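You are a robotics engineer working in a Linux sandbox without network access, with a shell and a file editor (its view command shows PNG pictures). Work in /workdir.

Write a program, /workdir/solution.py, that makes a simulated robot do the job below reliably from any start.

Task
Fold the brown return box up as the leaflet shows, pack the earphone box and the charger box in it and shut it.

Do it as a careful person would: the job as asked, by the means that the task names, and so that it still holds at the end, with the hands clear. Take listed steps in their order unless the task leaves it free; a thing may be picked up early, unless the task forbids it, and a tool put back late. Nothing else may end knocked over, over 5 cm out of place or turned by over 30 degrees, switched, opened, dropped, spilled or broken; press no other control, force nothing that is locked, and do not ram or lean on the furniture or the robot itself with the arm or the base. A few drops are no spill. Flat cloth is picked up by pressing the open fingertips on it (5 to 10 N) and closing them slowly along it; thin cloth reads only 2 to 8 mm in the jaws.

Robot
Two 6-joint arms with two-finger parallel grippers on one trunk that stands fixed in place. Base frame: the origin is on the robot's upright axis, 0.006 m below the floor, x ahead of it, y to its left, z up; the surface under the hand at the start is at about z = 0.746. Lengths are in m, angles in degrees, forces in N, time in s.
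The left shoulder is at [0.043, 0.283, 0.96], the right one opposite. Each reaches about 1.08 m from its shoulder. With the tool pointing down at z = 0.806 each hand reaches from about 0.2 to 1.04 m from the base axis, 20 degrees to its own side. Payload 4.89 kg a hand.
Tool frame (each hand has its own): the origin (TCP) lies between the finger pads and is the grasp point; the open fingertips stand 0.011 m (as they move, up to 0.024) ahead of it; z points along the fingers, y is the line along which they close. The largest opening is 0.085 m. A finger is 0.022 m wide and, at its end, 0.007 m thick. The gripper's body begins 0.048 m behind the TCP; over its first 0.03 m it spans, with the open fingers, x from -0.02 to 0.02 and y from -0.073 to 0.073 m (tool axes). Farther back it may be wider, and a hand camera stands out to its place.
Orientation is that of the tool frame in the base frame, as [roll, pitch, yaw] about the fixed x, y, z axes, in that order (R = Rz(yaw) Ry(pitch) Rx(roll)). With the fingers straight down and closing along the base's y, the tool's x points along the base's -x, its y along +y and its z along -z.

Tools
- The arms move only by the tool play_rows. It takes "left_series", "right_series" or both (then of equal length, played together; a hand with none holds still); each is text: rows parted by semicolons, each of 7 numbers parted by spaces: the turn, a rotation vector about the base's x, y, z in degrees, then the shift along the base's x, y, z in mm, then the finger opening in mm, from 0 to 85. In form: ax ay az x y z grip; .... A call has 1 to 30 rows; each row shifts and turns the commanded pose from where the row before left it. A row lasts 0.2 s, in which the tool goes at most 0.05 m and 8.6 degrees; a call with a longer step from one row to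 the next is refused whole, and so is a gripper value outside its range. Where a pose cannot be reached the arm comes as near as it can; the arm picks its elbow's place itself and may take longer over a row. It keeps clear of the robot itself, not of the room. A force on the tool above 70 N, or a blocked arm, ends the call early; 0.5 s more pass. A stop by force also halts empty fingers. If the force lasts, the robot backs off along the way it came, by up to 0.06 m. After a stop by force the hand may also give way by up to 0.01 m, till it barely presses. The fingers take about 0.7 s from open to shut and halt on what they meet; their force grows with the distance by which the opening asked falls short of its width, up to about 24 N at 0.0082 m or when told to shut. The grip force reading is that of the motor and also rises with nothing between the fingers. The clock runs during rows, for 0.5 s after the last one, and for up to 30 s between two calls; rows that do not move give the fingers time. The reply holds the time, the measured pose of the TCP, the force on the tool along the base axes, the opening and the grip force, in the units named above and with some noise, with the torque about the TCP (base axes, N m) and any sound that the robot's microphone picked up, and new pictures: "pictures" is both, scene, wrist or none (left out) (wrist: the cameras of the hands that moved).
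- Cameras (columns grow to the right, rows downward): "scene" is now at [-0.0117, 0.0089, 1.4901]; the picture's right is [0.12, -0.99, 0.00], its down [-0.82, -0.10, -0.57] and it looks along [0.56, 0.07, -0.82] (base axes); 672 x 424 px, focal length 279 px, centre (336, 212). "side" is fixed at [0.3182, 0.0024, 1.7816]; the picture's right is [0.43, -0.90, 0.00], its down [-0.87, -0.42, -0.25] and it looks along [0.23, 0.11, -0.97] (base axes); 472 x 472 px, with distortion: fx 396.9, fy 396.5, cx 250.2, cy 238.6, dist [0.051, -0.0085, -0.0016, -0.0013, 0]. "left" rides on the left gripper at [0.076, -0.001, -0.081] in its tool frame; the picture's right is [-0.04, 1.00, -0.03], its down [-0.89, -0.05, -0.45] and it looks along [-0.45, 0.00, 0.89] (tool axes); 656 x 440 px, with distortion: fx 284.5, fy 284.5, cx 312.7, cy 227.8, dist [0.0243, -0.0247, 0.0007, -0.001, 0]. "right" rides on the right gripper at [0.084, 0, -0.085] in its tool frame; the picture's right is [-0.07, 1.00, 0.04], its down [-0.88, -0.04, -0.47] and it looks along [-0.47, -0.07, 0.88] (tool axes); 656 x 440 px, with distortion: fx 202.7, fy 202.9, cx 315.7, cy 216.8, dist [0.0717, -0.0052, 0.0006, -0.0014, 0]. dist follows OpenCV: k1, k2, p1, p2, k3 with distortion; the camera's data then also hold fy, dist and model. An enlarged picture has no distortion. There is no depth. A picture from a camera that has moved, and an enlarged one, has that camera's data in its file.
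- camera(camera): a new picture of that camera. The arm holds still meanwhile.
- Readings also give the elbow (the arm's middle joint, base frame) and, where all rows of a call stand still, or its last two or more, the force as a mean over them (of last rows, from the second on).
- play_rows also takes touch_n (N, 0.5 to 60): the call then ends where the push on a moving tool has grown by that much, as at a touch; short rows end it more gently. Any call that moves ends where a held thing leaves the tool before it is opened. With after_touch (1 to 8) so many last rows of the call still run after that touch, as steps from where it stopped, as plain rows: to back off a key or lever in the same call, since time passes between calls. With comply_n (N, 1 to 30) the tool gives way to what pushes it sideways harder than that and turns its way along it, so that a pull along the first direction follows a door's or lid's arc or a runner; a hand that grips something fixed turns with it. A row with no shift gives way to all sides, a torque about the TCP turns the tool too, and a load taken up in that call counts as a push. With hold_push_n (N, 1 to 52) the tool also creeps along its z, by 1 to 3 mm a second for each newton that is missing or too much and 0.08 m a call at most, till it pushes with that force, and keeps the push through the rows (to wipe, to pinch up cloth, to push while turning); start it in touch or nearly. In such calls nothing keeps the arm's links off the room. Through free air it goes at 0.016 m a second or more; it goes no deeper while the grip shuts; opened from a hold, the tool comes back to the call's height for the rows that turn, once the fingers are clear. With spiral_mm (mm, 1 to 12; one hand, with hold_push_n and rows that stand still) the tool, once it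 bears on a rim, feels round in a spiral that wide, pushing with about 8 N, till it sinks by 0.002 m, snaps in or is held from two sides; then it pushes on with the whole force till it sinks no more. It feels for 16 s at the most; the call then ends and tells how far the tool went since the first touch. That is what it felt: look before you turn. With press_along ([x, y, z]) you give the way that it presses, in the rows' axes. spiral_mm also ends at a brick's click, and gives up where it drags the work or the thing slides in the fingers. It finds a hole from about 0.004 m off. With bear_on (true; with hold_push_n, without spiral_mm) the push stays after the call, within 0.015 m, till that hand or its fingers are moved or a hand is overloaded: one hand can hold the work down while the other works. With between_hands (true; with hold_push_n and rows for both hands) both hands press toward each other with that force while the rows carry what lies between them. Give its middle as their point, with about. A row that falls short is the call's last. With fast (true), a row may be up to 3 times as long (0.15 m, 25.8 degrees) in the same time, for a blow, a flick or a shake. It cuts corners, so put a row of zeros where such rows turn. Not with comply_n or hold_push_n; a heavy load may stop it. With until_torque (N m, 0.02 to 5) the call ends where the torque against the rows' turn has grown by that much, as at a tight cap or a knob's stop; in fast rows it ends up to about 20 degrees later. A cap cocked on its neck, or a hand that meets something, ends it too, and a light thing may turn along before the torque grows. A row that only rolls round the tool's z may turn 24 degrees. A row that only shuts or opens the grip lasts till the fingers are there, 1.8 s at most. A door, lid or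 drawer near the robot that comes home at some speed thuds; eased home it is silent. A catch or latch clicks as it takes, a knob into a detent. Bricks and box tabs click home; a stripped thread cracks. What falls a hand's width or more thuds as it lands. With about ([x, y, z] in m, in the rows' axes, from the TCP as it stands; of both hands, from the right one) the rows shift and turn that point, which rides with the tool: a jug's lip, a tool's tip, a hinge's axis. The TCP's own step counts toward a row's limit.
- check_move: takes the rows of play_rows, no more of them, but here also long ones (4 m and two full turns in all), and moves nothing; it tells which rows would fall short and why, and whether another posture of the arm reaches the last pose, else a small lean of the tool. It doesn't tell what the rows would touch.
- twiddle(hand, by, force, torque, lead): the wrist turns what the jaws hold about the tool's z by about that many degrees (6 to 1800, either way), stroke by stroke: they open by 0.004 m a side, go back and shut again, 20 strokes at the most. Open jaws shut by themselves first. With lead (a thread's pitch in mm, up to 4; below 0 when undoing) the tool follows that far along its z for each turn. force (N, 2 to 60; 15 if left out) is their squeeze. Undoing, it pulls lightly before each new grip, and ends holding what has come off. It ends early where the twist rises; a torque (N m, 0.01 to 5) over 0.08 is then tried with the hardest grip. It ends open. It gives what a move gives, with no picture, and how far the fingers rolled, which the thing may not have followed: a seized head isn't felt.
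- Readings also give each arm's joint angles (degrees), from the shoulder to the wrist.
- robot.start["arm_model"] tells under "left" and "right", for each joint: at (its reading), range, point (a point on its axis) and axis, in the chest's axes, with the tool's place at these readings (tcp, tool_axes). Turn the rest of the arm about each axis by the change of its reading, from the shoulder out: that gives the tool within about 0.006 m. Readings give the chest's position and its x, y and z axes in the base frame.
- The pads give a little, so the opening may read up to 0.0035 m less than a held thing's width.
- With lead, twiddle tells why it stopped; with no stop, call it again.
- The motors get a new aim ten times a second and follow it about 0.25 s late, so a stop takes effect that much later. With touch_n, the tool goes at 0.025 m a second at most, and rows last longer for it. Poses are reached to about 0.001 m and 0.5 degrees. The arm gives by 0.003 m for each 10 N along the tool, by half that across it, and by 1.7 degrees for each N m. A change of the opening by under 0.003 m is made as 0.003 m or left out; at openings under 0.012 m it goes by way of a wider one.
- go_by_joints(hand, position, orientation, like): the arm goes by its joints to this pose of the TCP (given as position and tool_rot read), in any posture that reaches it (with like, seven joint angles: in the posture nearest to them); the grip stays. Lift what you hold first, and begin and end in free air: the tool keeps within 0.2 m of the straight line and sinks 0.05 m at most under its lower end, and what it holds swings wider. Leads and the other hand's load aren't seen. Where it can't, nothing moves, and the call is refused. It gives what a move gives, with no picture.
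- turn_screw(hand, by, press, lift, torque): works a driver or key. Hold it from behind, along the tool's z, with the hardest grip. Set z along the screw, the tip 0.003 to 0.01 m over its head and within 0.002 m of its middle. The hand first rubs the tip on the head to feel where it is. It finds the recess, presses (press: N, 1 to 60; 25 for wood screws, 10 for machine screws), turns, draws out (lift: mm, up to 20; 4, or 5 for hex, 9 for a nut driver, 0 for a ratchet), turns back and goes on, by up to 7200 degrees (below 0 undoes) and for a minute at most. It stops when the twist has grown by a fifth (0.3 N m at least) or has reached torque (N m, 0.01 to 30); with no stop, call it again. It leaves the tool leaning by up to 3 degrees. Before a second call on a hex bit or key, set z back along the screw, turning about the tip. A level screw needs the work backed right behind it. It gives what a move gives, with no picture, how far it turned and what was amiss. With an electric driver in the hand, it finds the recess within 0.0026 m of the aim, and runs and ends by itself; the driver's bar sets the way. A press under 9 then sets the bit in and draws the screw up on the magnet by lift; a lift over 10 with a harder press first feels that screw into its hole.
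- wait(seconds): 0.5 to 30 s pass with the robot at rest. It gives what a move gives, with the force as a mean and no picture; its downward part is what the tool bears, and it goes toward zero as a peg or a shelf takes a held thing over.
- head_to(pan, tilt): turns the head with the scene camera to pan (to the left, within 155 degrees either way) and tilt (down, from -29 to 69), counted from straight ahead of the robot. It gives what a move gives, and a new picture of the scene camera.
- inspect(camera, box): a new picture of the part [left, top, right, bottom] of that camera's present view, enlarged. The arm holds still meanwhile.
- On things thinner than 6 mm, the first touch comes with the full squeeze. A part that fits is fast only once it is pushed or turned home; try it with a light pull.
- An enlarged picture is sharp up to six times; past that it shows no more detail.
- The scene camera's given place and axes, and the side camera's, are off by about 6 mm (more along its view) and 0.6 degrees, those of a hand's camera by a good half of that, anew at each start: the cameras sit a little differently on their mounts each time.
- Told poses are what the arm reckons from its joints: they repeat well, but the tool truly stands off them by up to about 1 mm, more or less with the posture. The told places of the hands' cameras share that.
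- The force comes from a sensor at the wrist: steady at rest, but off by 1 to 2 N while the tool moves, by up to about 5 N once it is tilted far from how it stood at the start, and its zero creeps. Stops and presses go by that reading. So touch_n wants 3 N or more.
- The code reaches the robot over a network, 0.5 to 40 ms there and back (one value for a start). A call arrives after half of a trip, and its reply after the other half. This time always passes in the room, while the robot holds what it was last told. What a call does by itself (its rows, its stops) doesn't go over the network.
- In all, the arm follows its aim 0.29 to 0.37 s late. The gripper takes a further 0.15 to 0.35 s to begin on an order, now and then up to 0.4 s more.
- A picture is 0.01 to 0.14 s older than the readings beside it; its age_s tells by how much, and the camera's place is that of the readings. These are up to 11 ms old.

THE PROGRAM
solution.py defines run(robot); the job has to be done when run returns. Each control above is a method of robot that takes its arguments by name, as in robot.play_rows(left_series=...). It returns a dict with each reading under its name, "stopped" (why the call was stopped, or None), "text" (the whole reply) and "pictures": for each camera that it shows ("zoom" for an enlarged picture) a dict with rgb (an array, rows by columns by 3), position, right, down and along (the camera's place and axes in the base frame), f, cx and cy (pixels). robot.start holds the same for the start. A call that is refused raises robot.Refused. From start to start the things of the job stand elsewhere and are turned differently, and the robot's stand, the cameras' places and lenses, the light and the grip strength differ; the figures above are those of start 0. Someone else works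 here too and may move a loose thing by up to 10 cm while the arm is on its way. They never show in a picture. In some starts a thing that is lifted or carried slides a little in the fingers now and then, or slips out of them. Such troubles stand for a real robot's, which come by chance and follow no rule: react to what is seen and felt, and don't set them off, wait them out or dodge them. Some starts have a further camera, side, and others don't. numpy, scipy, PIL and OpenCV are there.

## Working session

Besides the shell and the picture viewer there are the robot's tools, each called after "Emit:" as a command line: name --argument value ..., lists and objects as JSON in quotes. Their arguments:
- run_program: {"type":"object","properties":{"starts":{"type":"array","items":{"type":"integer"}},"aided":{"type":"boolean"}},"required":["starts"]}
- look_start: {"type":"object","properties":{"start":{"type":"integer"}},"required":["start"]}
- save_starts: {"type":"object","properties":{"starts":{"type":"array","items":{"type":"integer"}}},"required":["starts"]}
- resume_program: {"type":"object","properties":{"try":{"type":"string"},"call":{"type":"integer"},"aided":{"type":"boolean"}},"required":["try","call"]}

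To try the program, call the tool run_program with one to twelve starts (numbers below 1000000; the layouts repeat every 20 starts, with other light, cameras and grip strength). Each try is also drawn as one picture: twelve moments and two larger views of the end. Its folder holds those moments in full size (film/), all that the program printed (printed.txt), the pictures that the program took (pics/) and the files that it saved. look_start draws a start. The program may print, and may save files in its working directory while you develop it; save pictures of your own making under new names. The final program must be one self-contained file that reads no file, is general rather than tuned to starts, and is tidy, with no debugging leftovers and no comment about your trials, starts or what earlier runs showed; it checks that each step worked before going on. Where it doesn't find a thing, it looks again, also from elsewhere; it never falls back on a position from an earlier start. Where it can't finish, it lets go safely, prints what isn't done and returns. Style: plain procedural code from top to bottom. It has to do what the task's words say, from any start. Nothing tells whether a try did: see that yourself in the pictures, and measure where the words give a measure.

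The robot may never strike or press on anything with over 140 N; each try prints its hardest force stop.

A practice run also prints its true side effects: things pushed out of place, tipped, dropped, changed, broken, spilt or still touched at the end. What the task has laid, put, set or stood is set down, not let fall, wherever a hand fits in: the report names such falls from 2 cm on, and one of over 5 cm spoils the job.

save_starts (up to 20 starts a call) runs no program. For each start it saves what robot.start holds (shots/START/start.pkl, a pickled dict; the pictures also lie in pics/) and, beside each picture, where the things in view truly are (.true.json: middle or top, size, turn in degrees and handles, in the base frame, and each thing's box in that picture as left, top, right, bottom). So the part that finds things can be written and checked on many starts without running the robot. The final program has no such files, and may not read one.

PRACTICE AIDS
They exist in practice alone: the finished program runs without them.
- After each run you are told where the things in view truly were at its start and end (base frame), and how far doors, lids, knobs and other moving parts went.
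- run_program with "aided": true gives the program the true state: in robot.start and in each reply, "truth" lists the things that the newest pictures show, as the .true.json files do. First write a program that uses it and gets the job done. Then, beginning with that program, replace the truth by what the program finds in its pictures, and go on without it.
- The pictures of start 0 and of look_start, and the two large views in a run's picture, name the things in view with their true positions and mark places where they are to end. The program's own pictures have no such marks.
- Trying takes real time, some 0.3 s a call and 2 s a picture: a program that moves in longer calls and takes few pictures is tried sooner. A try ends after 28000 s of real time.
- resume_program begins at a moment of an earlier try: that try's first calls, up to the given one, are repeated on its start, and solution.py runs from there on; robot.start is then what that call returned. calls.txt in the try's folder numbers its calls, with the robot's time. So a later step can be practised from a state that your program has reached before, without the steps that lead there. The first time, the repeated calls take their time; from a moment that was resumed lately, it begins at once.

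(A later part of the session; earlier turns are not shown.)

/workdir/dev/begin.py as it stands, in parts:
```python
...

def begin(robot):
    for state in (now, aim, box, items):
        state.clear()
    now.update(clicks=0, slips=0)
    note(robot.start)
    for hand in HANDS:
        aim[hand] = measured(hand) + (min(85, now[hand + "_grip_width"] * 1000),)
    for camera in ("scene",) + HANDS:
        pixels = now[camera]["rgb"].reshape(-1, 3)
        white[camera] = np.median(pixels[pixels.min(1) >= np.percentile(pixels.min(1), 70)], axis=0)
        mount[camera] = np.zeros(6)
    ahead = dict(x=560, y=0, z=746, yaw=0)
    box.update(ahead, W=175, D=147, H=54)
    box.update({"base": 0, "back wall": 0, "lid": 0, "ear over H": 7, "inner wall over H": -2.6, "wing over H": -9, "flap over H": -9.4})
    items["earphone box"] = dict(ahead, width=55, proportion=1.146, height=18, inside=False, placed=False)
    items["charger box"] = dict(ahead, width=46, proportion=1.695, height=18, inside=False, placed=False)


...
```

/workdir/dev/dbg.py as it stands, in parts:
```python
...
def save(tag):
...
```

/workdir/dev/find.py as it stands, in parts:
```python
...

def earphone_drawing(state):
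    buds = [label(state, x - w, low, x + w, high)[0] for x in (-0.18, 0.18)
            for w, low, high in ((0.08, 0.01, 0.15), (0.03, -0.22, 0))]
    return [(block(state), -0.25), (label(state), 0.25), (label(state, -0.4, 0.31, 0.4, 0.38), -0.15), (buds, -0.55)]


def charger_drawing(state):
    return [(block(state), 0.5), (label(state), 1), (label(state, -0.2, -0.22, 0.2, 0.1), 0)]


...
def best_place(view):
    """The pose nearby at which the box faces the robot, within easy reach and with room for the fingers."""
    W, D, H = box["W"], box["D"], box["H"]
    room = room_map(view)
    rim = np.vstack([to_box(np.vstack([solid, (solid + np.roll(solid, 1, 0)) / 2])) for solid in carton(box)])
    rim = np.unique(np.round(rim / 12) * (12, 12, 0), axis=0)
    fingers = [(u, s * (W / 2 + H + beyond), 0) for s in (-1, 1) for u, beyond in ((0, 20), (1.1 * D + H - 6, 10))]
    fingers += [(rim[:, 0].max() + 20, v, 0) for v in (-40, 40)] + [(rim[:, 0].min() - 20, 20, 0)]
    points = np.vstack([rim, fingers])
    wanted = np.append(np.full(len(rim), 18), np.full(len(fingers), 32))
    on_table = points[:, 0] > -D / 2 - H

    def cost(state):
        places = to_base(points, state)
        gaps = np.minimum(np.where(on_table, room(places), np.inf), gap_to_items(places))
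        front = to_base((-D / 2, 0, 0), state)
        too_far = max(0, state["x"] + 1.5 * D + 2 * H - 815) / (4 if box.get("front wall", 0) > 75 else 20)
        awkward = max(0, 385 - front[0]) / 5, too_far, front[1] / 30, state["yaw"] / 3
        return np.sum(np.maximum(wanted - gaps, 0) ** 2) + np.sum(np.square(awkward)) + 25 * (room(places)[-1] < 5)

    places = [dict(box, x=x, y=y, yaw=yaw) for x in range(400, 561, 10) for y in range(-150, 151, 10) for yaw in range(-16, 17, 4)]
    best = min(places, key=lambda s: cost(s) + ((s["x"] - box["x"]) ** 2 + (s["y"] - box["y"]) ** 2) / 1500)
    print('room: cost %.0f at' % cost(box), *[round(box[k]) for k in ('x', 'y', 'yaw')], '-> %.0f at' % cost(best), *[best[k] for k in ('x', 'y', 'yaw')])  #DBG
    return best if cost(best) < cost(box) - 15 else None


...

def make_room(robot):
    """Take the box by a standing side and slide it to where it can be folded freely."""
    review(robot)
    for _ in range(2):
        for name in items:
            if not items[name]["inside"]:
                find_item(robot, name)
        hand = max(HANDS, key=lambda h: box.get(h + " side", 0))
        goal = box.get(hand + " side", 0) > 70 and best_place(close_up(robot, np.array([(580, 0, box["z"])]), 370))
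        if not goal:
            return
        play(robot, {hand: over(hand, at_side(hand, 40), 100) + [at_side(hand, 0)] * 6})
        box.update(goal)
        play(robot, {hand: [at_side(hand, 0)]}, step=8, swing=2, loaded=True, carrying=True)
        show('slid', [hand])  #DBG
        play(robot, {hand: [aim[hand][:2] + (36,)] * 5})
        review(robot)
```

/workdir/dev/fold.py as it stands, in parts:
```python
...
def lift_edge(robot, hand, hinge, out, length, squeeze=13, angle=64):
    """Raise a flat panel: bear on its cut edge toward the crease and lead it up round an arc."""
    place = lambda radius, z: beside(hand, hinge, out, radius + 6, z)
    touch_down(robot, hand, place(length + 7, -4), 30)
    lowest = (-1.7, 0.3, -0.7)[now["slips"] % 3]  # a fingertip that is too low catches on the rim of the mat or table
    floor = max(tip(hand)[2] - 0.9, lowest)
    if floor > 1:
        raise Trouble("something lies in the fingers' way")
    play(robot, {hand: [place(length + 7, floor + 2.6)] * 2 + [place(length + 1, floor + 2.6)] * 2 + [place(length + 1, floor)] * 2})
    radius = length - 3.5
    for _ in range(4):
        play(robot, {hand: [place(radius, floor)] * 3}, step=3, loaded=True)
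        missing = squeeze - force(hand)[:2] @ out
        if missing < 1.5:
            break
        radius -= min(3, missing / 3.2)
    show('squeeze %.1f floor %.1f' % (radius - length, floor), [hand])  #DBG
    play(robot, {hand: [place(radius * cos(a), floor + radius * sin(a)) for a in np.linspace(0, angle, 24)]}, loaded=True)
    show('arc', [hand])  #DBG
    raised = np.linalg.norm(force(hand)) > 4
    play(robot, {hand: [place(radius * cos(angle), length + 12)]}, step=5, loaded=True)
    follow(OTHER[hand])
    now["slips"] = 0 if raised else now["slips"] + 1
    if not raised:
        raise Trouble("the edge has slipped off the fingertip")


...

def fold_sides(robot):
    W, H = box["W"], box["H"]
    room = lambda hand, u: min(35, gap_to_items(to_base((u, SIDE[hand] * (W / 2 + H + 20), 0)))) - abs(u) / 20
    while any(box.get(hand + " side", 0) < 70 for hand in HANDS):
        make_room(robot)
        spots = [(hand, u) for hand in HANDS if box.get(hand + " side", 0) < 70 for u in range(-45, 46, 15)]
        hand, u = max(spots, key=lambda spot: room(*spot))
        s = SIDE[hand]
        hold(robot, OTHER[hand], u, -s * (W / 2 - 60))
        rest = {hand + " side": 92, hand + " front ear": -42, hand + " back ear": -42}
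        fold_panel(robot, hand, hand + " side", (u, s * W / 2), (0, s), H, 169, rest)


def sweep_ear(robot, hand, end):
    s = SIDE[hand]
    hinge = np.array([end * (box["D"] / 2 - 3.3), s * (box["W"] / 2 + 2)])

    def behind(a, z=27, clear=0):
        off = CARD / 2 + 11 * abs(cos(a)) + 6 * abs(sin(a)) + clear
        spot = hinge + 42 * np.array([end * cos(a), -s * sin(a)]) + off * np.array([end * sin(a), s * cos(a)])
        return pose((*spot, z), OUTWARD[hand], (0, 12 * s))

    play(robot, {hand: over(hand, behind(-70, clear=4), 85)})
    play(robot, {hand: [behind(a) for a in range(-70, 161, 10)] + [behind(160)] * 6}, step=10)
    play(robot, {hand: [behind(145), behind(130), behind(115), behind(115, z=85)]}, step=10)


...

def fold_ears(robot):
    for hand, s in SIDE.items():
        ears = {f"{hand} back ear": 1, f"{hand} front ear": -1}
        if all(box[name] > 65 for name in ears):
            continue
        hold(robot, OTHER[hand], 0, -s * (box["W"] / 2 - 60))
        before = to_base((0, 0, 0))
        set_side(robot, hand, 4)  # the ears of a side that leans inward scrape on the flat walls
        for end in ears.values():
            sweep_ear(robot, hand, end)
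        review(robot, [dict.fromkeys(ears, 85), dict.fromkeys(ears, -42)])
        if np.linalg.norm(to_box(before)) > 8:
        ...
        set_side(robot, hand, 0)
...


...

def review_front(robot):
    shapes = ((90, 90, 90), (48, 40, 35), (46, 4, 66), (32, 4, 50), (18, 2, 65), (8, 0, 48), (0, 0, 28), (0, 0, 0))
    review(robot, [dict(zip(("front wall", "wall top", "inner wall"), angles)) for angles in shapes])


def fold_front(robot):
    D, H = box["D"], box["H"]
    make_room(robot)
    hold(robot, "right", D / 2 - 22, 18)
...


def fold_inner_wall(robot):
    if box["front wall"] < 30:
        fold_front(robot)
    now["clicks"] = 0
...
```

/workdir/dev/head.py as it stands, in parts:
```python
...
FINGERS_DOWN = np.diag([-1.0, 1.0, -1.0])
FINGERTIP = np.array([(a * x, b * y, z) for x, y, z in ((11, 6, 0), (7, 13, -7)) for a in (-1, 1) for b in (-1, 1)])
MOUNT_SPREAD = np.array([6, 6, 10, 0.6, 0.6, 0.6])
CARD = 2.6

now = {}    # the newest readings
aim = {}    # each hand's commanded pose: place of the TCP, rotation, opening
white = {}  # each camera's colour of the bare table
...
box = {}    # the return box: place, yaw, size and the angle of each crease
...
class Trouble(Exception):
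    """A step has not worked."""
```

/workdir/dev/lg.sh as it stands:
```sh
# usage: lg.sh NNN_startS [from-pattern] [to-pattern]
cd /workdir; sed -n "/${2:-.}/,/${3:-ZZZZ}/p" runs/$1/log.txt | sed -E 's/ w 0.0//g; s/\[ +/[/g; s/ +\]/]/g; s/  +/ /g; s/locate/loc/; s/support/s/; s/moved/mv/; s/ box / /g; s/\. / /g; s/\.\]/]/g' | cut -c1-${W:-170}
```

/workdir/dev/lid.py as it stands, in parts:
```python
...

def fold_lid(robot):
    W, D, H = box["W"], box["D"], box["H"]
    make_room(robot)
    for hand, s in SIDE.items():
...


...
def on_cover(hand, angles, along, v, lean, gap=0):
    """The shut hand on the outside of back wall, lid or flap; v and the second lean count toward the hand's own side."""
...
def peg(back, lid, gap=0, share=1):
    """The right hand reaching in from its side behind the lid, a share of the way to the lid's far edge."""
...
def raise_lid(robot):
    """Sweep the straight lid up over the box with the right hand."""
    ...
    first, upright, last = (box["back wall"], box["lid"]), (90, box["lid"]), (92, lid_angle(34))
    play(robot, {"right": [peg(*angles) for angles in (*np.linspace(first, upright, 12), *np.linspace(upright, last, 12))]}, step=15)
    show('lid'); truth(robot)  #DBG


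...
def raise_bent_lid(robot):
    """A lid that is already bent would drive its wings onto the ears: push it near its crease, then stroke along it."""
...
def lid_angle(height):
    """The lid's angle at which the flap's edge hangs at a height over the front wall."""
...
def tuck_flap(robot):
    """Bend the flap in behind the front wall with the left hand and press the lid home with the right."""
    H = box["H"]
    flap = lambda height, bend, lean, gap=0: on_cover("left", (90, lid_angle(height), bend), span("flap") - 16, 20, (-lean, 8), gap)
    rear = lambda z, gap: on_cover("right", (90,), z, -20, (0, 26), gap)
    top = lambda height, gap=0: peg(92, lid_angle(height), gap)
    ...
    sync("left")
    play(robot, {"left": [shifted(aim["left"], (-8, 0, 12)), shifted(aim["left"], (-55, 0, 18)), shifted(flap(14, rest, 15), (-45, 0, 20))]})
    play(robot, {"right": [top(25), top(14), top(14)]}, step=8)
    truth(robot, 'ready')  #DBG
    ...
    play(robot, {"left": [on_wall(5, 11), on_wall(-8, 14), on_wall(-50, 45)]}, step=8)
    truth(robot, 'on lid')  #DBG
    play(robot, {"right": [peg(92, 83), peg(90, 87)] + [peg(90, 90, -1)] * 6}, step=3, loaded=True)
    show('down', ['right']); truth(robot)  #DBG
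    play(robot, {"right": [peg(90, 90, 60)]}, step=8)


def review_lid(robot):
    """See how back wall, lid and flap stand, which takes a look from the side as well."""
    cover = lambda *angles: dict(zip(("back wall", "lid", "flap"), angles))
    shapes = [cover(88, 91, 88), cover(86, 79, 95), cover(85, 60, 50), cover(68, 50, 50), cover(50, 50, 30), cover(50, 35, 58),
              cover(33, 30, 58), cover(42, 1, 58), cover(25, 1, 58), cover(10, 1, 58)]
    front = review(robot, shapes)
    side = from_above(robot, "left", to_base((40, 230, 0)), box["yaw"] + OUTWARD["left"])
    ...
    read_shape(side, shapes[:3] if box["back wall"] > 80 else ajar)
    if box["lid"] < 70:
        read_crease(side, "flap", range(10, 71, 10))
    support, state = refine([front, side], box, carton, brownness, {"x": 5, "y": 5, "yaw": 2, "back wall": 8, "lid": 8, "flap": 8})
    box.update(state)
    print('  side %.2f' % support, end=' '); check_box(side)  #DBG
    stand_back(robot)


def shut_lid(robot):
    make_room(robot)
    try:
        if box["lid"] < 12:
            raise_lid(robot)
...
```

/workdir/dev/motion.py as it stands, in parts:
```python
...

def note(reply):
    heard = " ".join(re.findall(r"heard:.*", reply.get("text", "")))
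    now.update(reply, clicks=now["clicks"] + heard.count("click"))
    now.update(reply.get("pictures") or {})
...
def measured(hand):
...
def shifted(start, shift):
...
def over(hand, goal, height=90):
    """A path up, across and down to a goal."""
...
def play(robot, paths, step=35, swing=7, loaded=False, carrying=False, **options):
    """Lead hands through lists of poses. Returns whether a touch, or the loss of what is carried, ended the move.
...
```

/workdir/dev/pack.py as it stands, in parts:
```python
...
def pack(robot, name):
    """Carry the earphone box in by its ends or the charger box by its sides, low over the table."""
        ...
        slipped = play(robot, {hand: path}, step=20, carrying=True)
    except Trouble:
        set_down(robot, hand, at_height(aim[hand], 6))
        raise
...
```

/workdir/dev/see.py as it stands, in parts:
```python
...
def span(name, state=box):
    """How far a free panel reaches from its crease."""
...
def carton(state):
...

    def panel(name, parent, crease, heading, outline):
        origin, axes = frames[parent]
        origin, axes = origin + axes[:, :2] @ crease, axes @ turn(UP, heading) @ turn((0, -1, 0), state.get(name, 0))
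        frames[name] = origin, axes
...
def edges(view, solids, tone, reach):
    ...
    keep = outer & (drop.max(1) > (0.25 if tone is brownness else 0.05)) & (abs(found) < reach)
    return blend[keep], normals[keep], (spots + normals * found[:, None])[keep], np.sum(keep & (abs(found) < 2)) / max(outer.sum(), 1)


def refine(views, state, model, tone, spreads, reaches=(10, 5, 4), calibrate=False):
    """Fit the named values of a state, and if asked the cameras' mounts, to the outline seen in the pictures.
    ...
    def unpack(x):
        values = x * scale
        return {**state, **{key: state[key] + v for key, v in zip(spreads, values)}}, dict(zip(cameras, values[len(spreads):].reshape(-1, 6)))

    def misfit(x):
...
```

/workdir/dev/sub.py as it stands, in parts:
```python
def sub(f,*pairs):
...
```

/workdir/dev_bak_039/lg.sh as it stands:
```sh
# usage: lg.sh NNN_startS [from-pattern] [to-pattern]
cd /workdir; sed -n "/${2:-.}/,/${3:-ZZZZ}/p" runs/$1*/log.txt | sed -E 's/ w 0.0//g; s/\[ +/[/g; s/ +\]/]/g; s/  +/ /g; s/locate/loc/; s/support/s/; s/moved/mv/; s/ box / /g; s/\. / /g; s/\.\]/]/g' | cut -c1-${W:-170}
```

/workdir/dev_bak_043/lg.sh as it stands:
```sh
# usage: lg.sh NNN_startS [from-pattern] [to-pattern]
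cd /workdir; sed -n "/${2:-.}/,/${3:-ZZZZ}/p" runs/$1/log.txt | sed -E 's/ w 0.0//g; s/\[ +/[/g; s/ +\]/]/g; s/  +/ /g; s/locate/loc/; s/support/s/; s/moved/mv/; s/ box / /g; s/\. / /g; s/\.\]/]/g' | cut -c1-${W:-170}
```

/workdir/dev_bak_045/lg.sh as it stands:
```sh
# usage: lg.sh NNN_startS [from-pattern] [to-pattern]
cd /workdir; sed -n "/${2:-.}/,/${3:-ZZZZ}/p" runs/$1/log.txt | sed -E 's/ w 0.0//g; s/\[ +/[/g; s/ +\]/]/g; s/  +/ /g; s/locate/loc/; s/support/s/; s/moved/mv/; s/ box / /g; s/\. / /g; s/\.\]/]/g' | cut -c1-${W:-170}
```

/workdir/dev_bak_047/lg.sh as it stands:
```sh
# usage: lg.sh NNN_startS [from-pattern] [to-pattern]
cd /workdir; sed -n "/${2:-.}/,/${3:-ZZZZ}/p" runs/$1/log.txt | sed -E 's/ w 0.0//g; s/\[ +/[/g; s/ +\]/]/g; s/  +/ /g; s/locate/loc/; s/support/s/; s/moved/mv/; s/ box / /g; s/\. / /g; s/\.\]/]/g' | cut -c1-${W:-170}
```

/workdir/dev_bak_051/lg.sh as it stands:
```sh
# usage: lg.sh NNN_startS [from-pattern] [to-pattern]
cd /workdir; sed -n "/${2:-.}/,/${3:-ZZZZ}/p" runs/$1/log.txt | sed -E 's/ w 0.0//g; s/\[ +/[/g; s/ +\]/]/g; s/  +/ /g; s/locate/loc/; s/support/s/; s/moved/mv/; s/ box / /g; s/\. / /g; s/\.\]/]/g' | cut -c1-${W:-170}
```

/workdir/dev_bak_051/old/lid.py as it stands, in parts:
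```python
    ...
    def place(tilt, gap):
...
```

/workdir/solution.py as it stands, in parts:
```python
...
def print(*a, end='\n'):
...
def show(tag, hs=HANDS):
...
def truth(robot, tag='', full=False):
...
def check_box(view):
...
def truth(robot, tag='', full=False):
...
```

```bash
cd /workdir && W=400 sh dev/lg.sh 053_start73 . "SAVED step7" | grep -v -E "^ loc|^room" | cut -c1-130 | tail -12;  W=400 sh dev/lg.sh 053_start73 "INJECTED tuck" | sed -E 's/ loc 25.* mv/ loc mv/' | cut -c1-170 | tail -14; echo; W=400 sh dev/lg.sh 052_start67 . "SAVED step7" | grep -E "^grip|^down|TROU" | cut -c1-130; grep -h "^down" runs/047_*/log.txt | awk 'NR%1==0' | grep -E "t=(8|9)[0-9][0-9] \| r \[ *-[0-9]" | sed -E 's/.*err//' | head -14
```

```text
 T [-0.8 -0.3 -0.1] -1 0 l=70 lf=98
in t=1040 | l [-60.8 21 52.2] err [-1.2 1.1 -4.2] F [-6.4 1.2 11.6] | r [83.3 19.2 27.7] err [1.3 -0.8 0.1] F [6.3 1.1 -0.9]
 T [0.2 -0.3 -0.1] -1 0 l=81 lf=96
over t=1044 | l [-59.8 20.9 52.2] err [-0.3 0.9 -4.2] F [-2.1 0.6 13] | r [-22.1 -61.3 70.7] err [0.2 0.2 0.9] F [0.2 1.5 0.9]
 T [0.2 -0.3 -0.1] -1 0 bw=86 l=84 lf=93
 T on lid [-0.8 0.7 -0.1] 0 0 
down t=1050 | r [-22.3 -61 60.8] err [0.4 0.5 6.8] F [-3.4 0.9 18.3]
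 T [-0.8 0.7 -0.1] 0 0 l=89 lf=90
 shape {'back wall': 88, 'lid': 91, 'flap': 88} [0 -456 -2628]
 side 0.79 => T [1.3 -0 -0.1] -0 0 | est bw=85 l=90 ls=89 rs=89 fw=85 iw=90 lw=95 rw=107 f=88
 T END [1.3 -0 -0.1] -0 0 lbe=89 llw=96 ls=90 rbe=89 rfe=90 rlw=102 rs=90
SAVED step8 t=1071.5
flap t=1036 | l [-56.4 20.5 78.6] err [-1.1 0.4 1.3] F [-4.2 0.4 2.2] | r [83 19.3 27.6] err [1 -0.7 0] F [5.4 0.9 -0.5]
 T [-0.8 -0.3 -0.1] -1 0 l=70 lf=98
in t=1040 | l [-60.8 21 52.2] err [-1.2 1.1 -4.2] F [-6.4 1.2 11.6] | r [83.3 19.2 27.7] err [1.3 -0.8 0.1] F [6.3 1.1 -0.9]
 T [0.2 -0.3 -0.1] -1 0 l=81 lf=96
over t=1044 | l [-59.8 20.9 52.2] err [-0.3 0.9 -4.2] F [-2.1 0.6 13] | r [-22.1 -61.3 70.7] err [0.2 0.2 0.9] F [0.2 1.5 0.9]
 T [0.2 -0.3 -0.1] -1 0 bw=86 l=84 lf=93
 T on lid [-0.8 0.7 -0.1] 0 0 
down t=1050 | r [-22.3 -61 60.8] err [0.4 0.5 6.8] F [-3.4 0.9 18.3]
 T [-0.8 0.7 -0.1] 0 0 l=89 lf=90
 loc mv [-2.2 0.8] 0.3 => T [1.4 -0 -0.1] -0 0 | est bw=85 l=91 ls=89 rs=89 fw=85 iw=90 lw=95 rw=107 f=88
 shape {'back wall': 88, 'lid': 91, 'flap': 88} [0 -456 -2628]
 side 0.79 => T [1.3 -0 -0.1] -0 0 | est bw=85 l=90 ls=89 rs=89 fw=85 iw=90 lw=95 rw=107 f=88
 T END [1.3 -0 -0.1] -0 0 lbe=89 llw=96 ls=90 rbe=89 rfe=90 rlw=102 rs=90
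SAVED step8 t=1071.5

grip 63.5: 5.9 N t=742 | l [-68.5 253.1 5.4] err [-0.2 -0.5 -0.6] F [0.8 0.5 -0.7] w 65.5
down t=752 | l [4.3 24.9 7.8] err [0 0 0] F [1 -0.2 1] w 65.5
grip 63.5: 8.0 N t=784 | l [2.3 25 9.3] err [-0.8 -0.3 0.7] F [1 -0.3 0.2] w 65.5
down t=791 | l [3.6 35.3 7.8] err [0 0 0] F [0.7 0.2 0.8] w 65.5
grip 41.3: 7.7 N t=815 | r [52.4 -249.6 5.5] err [0.4 -0.1 -0.5] F [-1.4 -0.4 0.8] w 43.2
down t=825 | r [22.3 -32.7 8.2] err [0 0 0] F [-1.1 -0.3 0.8] w 43.2
grip 41.3: 5.7 N t=847 | r [22.5 -33.1 7.3] err [-0.4 -0.2 -1.3] F [-0.2 -0.4 0.2] w 43.2
down t=855 | r [3.8 -33 7.2] err [0 0 0] F [-0.7 -0.1 0.8] w 43.2
TROUBLE the small boxes do not lie well inside
TROUBLE INJECTED upright
TROUBLE INJECTED tuck
down t=1065 | r [-23.7 -55.6 57] err [0.7 0.1 -0.2] F [-0.8 -0.6 0.5]
 [-0.3  0.8  0.7] F [-1.8  0.2  1.9] w 0.0
 [0.3 0.2 0.7] F [ 0.2 -0.8  0.2] w 0.0
 [ 0.6 -0.1  0.4] F [-1.5  0.9 -0.2] w 0.0
 [ 0.1 -0.4 -0.2] F [-0.8 -0.7  0.2] w 0.0
 [ 0.7  0.2 -0.1] F [-0.1  1.2  0.9] w 0.0
 [ 0.9  0.1 -0.2] F [ 1.2  1.  -0.2] w 0.0
 [ 0.6 -0.2  0.2] F [-0.1  0.2  0.1] w 0.0
 [ 0.2 -0.1  0.5] F [0.6 1.6 0.9] w 0.0
 [ 0.2 -0.2  0.6] F [0.5 0.9 2.1] w 0.0
 [0.6 0.6 0.3] F [0.8 0.4 1. ] w 0.0
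 [0.5 0.2 0.2] F [ 0.3 -0.9  1.4] w 0.0
 [ 0.9 -0.1 -0.2] F [-0.7  0.9  0. ] w 0.0
```

```bash
cd /workdir && grep -n -E "find|^grip|^down|SAVED" runs/053_start73/log.txt | cut -c1-120 | tail -14; t=$(grep "SAVED step7" runs/053_start73/log.txt | sed 's/.*t=//'); awk -v t=$t '$2<=t+0.1' runs/053_start73/calls.txt | tail -3 | cut -c1-100; ls runs/053_start73/pics | grep zoom.png | tr '\n' ' ' | cut -c1-600
```

```text
17:  find earphone box 25 0.48   find earphone box 120 0.48   find earphone box 520 0.66 support 1.00 => err [-1.4  0.2 
18:grip 63.9: 5.0 N t=827 | l [ 2.9 46.5  8.7] err [0.2 0.2 0.1] F [-0.9  1.  -0.4] w 66.0
19:down t=835 | l [ 3.9 36.8  7.8] err [0. 0. 0.] F [-0.4  1.   0.2] w 66.0
21:  find earphone box 25 0.67 support 1.00 => err [-1.3 -0.2  0.4 -0.5 -0.1]
22:  find charger box 25 0.92 support 1.00 => err [-3.   0.1  0.2 -0.  -0.7]
24:  find charger box 25 0.92 support 1.00 => err [-3.1  0.1  0.2  0.  -0.6]
26:  find charger box 25 0.88 support 0.98 => err [-3.1  0.2  0.2  0.1 -0.5]
27:grip 46.1: 6.3 N t=858 | r [   6.7 -273.6    5.9] err [-0.4 -0.  -0.1] F [ 0.6 -0.2 -0.4] w 48.0
28:down t=868 | r [-15.3 -35.5   7.7] err [0. 0. 0.] F [1.2 0.1 0.6] w 48.0
30:  find earphone box 25 0.69 support 1.00 => err [-1.3 -0.2  0.4 -0.5 -0.1]
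31:  find charger box 25 0.78 support 0.71 => err [12.1  0.2  0.3  0.2 -0.2]
33:SAVED step7 t=874.0
82:down t=1050 | r [-22.3 -61.   60.8] err [0.4 0.5 6.8] F [-3.4  0.9 18.3] w 0.0
88:SAVED step8 t=1071.5
355 870.7 s play_rows
356 874.0 s play_rows
357 874.0 s inspect
339_zoom.png 343_zoom.png 344_zoom.png 345_zoom.png 346_zoom.png 347_zoom.png 348_zoom.png 349_zoom.png 351_zoom.png 352_zoom.png 353_zoom.png 355_zoom.png 356_zoom.png 366_zoom.png 367_zoom.png 368_zoom.png 370_zoom.png 371_zoom.png 372_zoom.png 374_zoom.png 375_zoom.png 376_zoom.png 378_zoom.png 379_zoom.png 388_zoom.png 389_zoom.png 390_zoom.png 391_zoom.png 392_zoom.png 393_zoom.png 395_zoom.png 406_zoom.png 407_zoom.png 408_zoom.png 410_zoom.png 411_zoom.png 417_zoom.png 421_zoom.png 426_zoom.png 427_zoom.png 433_zoom.png 451_zoom.png 452_zoom.png 457_zoom.png 458_zoom.png 464_zoom.png 46
```

```bash
cd /workdir && ls runs/053_start73/pics | grep -E "^4[0-2].*zoom.png" | tr '\n' ' '; python3 -c "
from PIL import Image
ims=[Image.open('runs/053_start73/pics/%d_zoom.png'%n) for n in (406,408)]
ims=[i.resize((i.width*400//i.height,400)) for i in ims]
o=Image.new('RGB',(sum(i.width for i in ims),400)); o.paste(ims[0],(0,0)); o.paste(ims[1],(ims[0].width,0)); o.save('tmp/hid.png')"
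```

```text
406_zoom.png 407_zoom.png 408_zoom.png 410_zoom.png 411_zoom.png 417_zoom.png 421_zoom.png 426_zoom.png 427_zoom.png 
```

View /workdir/tmp/hid.png

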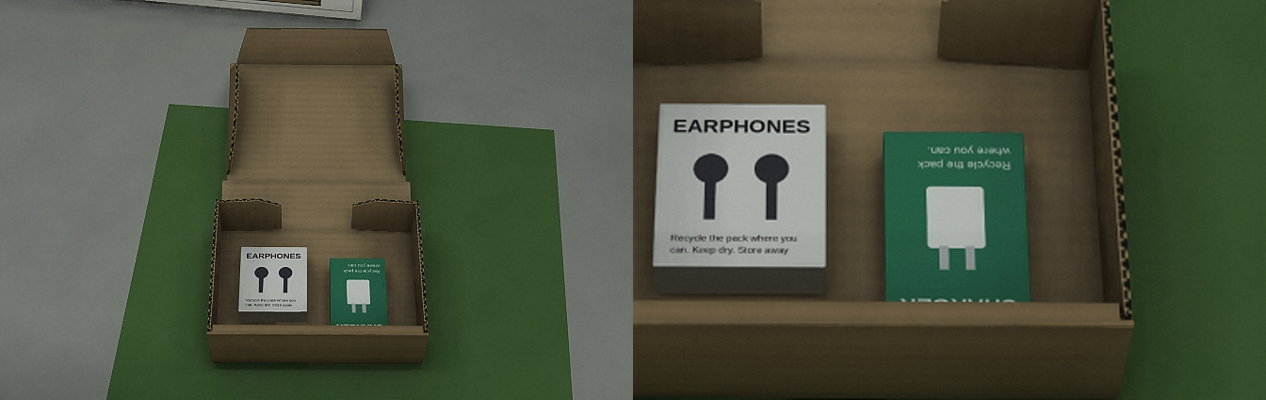

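```bash
cd /workdir && python3 - <<'E'
import sys,re; sys.path.insert(0,'dev')
from sub import sub
sub('lid.py',
('''"""Bend the flap in behind the front wall with the left hand and press the lid home with the right."""''',
 '''"""Bend the flap in behind the front wall with the left hand, and hand the lid over to the right."""'''),
('''    truth(robot, 'on lid')  #DBG
    play(robot, {"right": [peg(92, 83), peg(90, 87)] + [peg(90, 90, -1)] * 6}, step=3, loaded=True)
    show('down', ['right']); truth(robot)  #DBG
    play(robot, {"right": [peg(90, 90, 60)]}, step=8)
''','''    truth(robot, 'on lid')  #DBG


def press_lid(robot):
    """Press the lid down level with the walls, and feel that it gets there."""
    play(robot, {"right": [peg(92, 83), peg(90, 87)] + [peg(90, 90, -1)] * 6}, step=3, loaded=True)
    show('down', ['right']); truth(robot)  #DBG
    short = (measured("right")[0] - aim["right"][0])[2]
    play(robot, {"right": [peg(90, 90, 60)]}, step=8)
    if short > 4:
        raise Trouble("the lid does not go right down")
'''),
('''    make_room(robot)
    try:
        if box["lid"] < 12:
            raise_lid(robot)
        else:
            raise_bent_lid(robot)
        tuck_flap(robot)
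''','''    try:
        if box["lid"] < 70:
            make_room(robot)
            if box["lid"] < 16:
                raise_lid(robot)
            else:
                raise_bent_lid(robot)
            tuck_flap(robot)
        else:
            play(robot, {"right": over("right", peg(92, 70), 140)})
        press_lid(robot)
'''))
E
python3 dev/res.py
cat > dev/final.sh <<'E'
cd /workdir/dev; cat head.py motion.py see.py find.py fold.py lid.py pack.py begin.py | grep -v '#DBG$' > ../solution.py; python3 -m py_compile ../solution.py && wc ../solution.py; grep -n -E "DEBUG|truth|show\(|check_|print\(|open\(" ../solution.py; python3 -m pyflakes ../solution.py 2>/dev/null
E
sh dev/final.sh; python3 - <<'E'
import ast,re,builtins
s=open('/workdir/solution.py').read(); t=ast.parse(s)
top={n.name for n in t.body if isinstance(n,(ast.FunctionDef,ast.ClassDef))}|{x.id for n in t.body if isinstance(n,ast.Assign) for x in n.targets}|{(a.asname or a.name) for n in t.body if isinstance(n,(ast.Import,ast.ImportFrom)) for a in n.names}
for n in top:
    if len(re.findall(r'\b%s\b'%n,s))<2: print('unused',n)
for f in t.body:
    if isinstance(f,ast.FunctionDef):
        st={x.id for x in ast.walk(f) if isinstance(x,ast.Name) and isinstance(x.ctx,ast.Store)}|{a.arg for a in ast.walk(f) if isinstance(a,ast.arg)}|{x.name for x in ast.walk(f) if isinstance(x,(ast.FunctionDef,ast.ExceptHandler)) and x is not f and x.name}
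        ld={x.id for x in ast.walk(f) if isinstance(x,ast.Name) and isinstance(x.ctx,ast.Load)}
        if st-ld-{'_'}: print(f.name,'unused',st-ld-{'_'})
        if ld-st-top-set(dir(builtins)): print(f.name,'undefined',ld-st-top-set(dir(builtins)))
        if st&top: print(f.name,'shadows',st&top)
        if not ast.get_docstring(f) and len(f.body)>3: print('  nodoc',f.name)
print([ (i+1,len(l)) for i,l in enumerate(s.split('\n')) if len(l)>130])
E
```

```text
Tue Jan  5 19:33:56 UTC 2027
 1210  8015 58631 ../solution.py
230:def footprint(item):
238:    return [to_base(corners * (*footprint(state), state["height"]), state)]
546:    return np.min([(abs(to_box(points, item)[..., :2]) - footprint(item) / 2).max(-1)
1106:    size = footprint(find_item(robot, name))[int(by_ends)]
1209:            print(f"Stopped, because {trouble}. Not done: " + "; ".join(name for name, _ in STEPS[i:]) + ".")
  nodoc note
carton shadows {'crease'}
  nodoc sweep_ear
  nodoc fold_front
  nodoc fold_inner_wall
  nodoc fold_lid
review_lid unused {'support'}
  nodoc begin
[(330, 134), (342, 142), (570, 131), (638, 133), (965, 133), (1007, 132), (1015, 141), (1048, 131), (1175, 137)]
```

```bash
cd /workdir && python3 - <<'E'
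import sys,re; sys.path.insert(0,'dev')
from sub import sub
sub('head.py',('now = {}    # the newest readings\n','now = {}    # the newest readings and pictures, and the counts of clicks heard and slips felt\n'),
('''FINGERTIP = np''','''# the corners of the two shut fingertips, in the tool's axes
FINGERTIP = np'''),
('MOUNT_SPREAD = np.array([6, 6, 10, 0.6, 0.6, 0.6])\nCARD = 2.6\n','MOUNT_SPREAD = np.array([6, 6, 10, 0.6, 0.6, 0.6])  # how far a camera may sit off its told place and axes\nCARD = 2.6  # the card\'s thickness\n'))
sub('motion.py',('''def note(reply):
''','''def note(reply):
    """Keep a reply's readings and pictures, and count the clicks heard."""
'''))
sub('see.py',('def panel(name, parent, crease, heading','def panel(name, parent, hinge, heading'),('axes[:, :2] @ crease','axes[:, :2] @ hinge'),
('''    return blend[keep], normals[keep], (spots + normals * found[:, None])[keep], np.sum(keep & (abs(found) < 2)) / max(outer.sum(), 1)
''','''    support = np.sum(keep & (abs(found) < 2)) / max(outer.sum(), 1)
    return blend[keep], normals[keep], (spots + normals * found[:, None])[keep], support
'''),
('''        return {**state, **{key: state[key] + v for key, v in zip(spreads, values)}}, dict(zip(cameras, values[len(spreads):].reshape(-1, 6)))
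''','''        fitted = {**state, **{key: state[key] + v for key, v in zip(spreads, values)}}
        return fitted, dict(zip(cameras, values[len(spreads):].reshape(-1, 6)))
'''))
sub('find.py',('''    places = [dict(box, x=x, y=y, yaw=yaw) for x in range(400, 561, 10) for y in range(-150, 151, 10) for yaw in range(-16, 17, 4)]
    best = min(places,''','''    choices = [dict(box, x=x, y=y, yaw=yaw)
               for x in range(400, 561, 10) for y in range(-150, 151, 10) for yaw in range(-16, 17, 4)]
    best = min(choices,'''),
('''def earphone_drawing(state):
''','''def earphone_drawing(state):
    """A white top with a line of print and two dark buds."""
'''),
('''def charger_drawing(state):
''','''def charger_drawing(state):
    """A green top with a white plug."""
'''))
sub('fold.py',
('''    play(robot, {hand: [place(length + 7, floor + 2.6)] * 2 + [place(length + 1, floor + 2.6)] * 2 + [place(length + 1, floor)] * 2})
''','''    approach = place(length + 7, floor + CARD), place(length + 1, floor + CARD), place(length + 1, floor)
    play(robot, {hand: [goal for goal in approach for _ in range(2)]})
'''),
('''def fold_sides(robot):
''','''def fold_sides(robot):
    """Fold both side walls up, first the one beside which the fingers have more room."""
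'''),
('''def sweep_ear(robot, hand, end):
''','''def sweep_ear(robot, hand, end):
    """Sweep the ear at one end of a standing side round its crease and far into the box."""
'''),
('''def fold_ears(robot):
''','''def fold_ears(robot):
    """Fold the two ears of each side in, and see from above that they stay."""
'''),
('''def review_front(robot):
''','''def review_front(robot):
    """See how far the front wall, the wall top and the inner wall are folded."""
'''),
('''def fold_front(robot):
''','''def fold_front(robot):
    """Fold the front wall up and bend its two upper creases."""
'''),
('''def fold_inner_wall(robot):
''','''def fold_inner_wall(robot):
    """Roll the inner wall down over the front ears until its tabs click into the base."""
'''))
sub('lid.py',
('''def fold_lid(robot):
''','''def fold_lid(robot):
    """Crease the lid's two wings and its flap; the flap is left springy, so that it holds the lid shut."""
'''),
('''    play(robot, {"right": [peg(*angles) for angles in (*np.linspace(first, upright, 12), *np.linspace(upright, last, 12))]}, step=15)
''','''    sweep = *np.linspace(first, upright, 12), *np.linspace(upright, last, 12)
    play(robot, {"right": [peg(*angles) for angles in sweep]}, step=15)
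'''),
('''    flap = lambda height, bend, lean, gap=0: on_cover("left", (90, lid_angle(height), bend), span("flap") - 16, 20, (-lean, 8), gap)
''','''    along = span("flap") - 16
    flap = lambda height, bend, lean, gap=0: on_cover("left", (90, lid_angle(height), bend), along, 20, (-lean, 8), gap)
'''),
('''    play(robot, {"left": [shifted(aim["left"], (-8, 0, 12)), shifted(aim["left"], (-55, 0, 18)), shifted(flap(14, rest, 15), (-45, 0, 20))]})
''','''    off_wall = [shifted(aim["left"], shift) for shift in ((-8, 0, 12), (-55, 0, 18))]
    play(robot, {"left": off_wall + [shifted(flap(14, rest, 15), (-45, 0, 20))]})
'''),
('''    support, state = refine([front, side], box, carton, brownness, {"x": 5, "y": 5, "yaw": 2, "back wall": 8, "lid": 8, "flap": 8})
    box.update(state)
    print('  side %.2f' % support, end=' '); check_box(side)  #DBG
''','''    box.update(refine([front, side], box, carton, brownness, {"x": 5, "y": 5, "yaw": 2, **cover(8, 8, 8)})[1])
    print('  side', end=' '); check_box(side)  #DBG
'''),
('''def shut_lid(robot):
''','''def shut_lid(robot):
    """Shut the lid from wherever it stands, and see that it stays shut with both hands away."""
'''))
sub('pack.py',('    except Trouble:\n','    except (Trouble, robot.Refused):\n'))
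sub('begin.py',('''def begin(robot):
''','''def begin(robot):
    """Take in the first readings; the searches set out from the middle of the arms' reach and from nominal sizes."""
'''),
('''    box.update({"base": 0, "back wall": 0, "lid": 0, "ear over H"''','''    box.update({"base": 0, "back wall": 0, "lid": 0})
    box.update({"ear over H"'''))
E
sh dev/final.sh | head -1; sed -n '/folding the tray/,$p' solution.py | awk 'prev=="" && $0=="" {n++} $0!="" {if(n>1) print "3 blanks before", $0; n=0} {prev=$0}'; grep -n -i -E "trial|\brun [0-9]|start [0-9]|debug|earlier" solution.py; sed -n '/^def bend_front/,/^def review_front/p' solution.py; cp -r dev dev_bak_054; cp solution.py final_054.py
```

```text
 1230  8247 59990 ../solution.py
def bend_front(robot, hand):
    """Stand the front wall up by its raised inner wall; then, from farther out, bend the inner wall over."""
    H = box["H"]

    def swing(first, last, count=14):
        return [at_front(hand, -(H + r) * cos(a) - 7, (H + r) * sin(a), 30) for r, a in np.linspace(first, last, count)]

    play(robot, {hand: over(hand, at_front(hand, -2 * H - 22, 3, 15), max(tip(hand)[2], H + 25))}, step=25)
    play(robot, {hand: [at_front(hand, -2 * H - 8, 3, 18), at_front(hand, -H - 28, 6, 30)]}, step=6)
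    play(robot, {hand: swing((18, 8), (13, 95))}, step=12, loaded=True)
    play(robot, {hand: swing((13, 95), (13, 35), 7) + swing((31, 35), (31, 92))}, step=12)
    for _ in range(3):  # the inner wall may catch on the ears until its creases have softened
        for point in (7, H + 29, 30), (16, H + 19, 22), (20, H + 9, 18), (23, H + 1, 14), (25, H - 7, 10), (26, H - 16, 5):
            play(robot, {hand: [at_front(hand, *point)] * 3}, step=5, swing=4, loaded=True)
            resistance = np.linalg.norm(force(hand))
            if resistance > 13:
                break
        else:
            break
    away = [(26, H + 8, 12), (25, H + 20, 20), (0, H + 40, 30), (-60, H + 45, 40)]
    play(robot, {hand: [at_front(hand, *point) for point in away]}, step=12, loaded=True)
    if resistance < 2.5:
        raise Trouble("the inner wall has slipped off the fingertip")


def roll_front(robot, hand):
    """With one open finger stand the front wall up, and with the other roll the inner wall down inside it."""
    H = box["H"]

    def straddle(depth, z):
        return at_front(hand, depth + 85 * cos(46), z + 85 * sin(46), 46, 85)

    def jaws(a):
        radius = np.interp(a, (140, 155), (H - 15, H - 6))
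        depth = 4.5 + radius * sin(a) - CARD / 2 * cos(a)
        z = H + 4.5 + radius * cos(a) + CARD / 2 * sin(a)
        lean = np.interp(a, (50, 65, 90, 130, 160), (48, 43, 30, 15, 0))
        return at_front(hand, depth, max(z, 14), lean, (depth + 1.5) / cos(lean))

    play(robot, {hand: over(hand, straddle(-100, 80), 110) + [straddle(-100, 80)] * 3}, step=25)
    upright = [straddle((9 - H) * cos(a) - 1, (H - 9) * sin(a)) for a in range(40, 91, 5)]
    play(robot, {hand: [straddle(-45, 22)] + upright}, step=10)
    play(robot, {hand: [between(aim[hand], jaws(50), k) for k in (0.2, 0.4, 0.6, 0.8, 1, 1, 1)]}, loaded=True)
    stages = (50, 80, 100, 120, 140, 155, 175)
    for first, last in zip(stages, stages[1:]):
        play(robot, {hand: [jaws(a) for a in range(first + 5, last + 1, 5)] + [jaws(last)] * 3}, step=6, loaded=True)


def lock_front(robot, hand):
    """Guide the inner wall between the jaws while the other hand presses its tabs into their slots."""
    D, H = box["D"], box["H"]
    other = OTHER[hand]
    s = SIDE[other]
    top = lambda z: pose((8.5 - D / 2, s * (box["W"] / 2 - 40), z), OUTWARD[other], (0, 26 * s))
    gap = lambda grip: at_front(hand, 3.2 + grip / 2, 14, 0, grip)
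    play(robot, {hand: [gap(0)] * 4}, loaded=True)
    if now[hand + "_grip_width"] < 0.016:
        play(robot, {other: over(other, top(H + 20), H + 40)})
        play(robot, {other: [top(H)]}, step=2, touch_n=4)
        for push in (28, 34, 40):
            if now["clicks"] < 2:
                play(robot, {other: [aim[other]] * 5}, hold_push_n=push, press_along=DOWN, bear_on=True)
            for grip in (14, 10.7, 0, 14):
                if now["clicks"] < 2:
                    play(robot, {hand: [gap(grip)] * 4}, loaded=True)
    if now["clicks"]:
        play(robot, {hand: [gap(22)] * 2}, loaded=True)
        play(robot, {other: [aim[other]] * 6}, hold_push_n=38, press_along=DOWN, loaded=True)
        play(robot, {hand: [gap(30)] * 3 + [shifted(gap(30), UP * (H + 20))], other: [top(H + 40)]})
    else:
        play(robot, {other: [top(H + 50)]})
        play(robot, {hand: [gap(85)] * 4 + [at_front(hand, 40, H + 35, 30, 85), at_front(hand, -40, H + 80, 46, 85)]}, step=10)


def review_front(robot):
```

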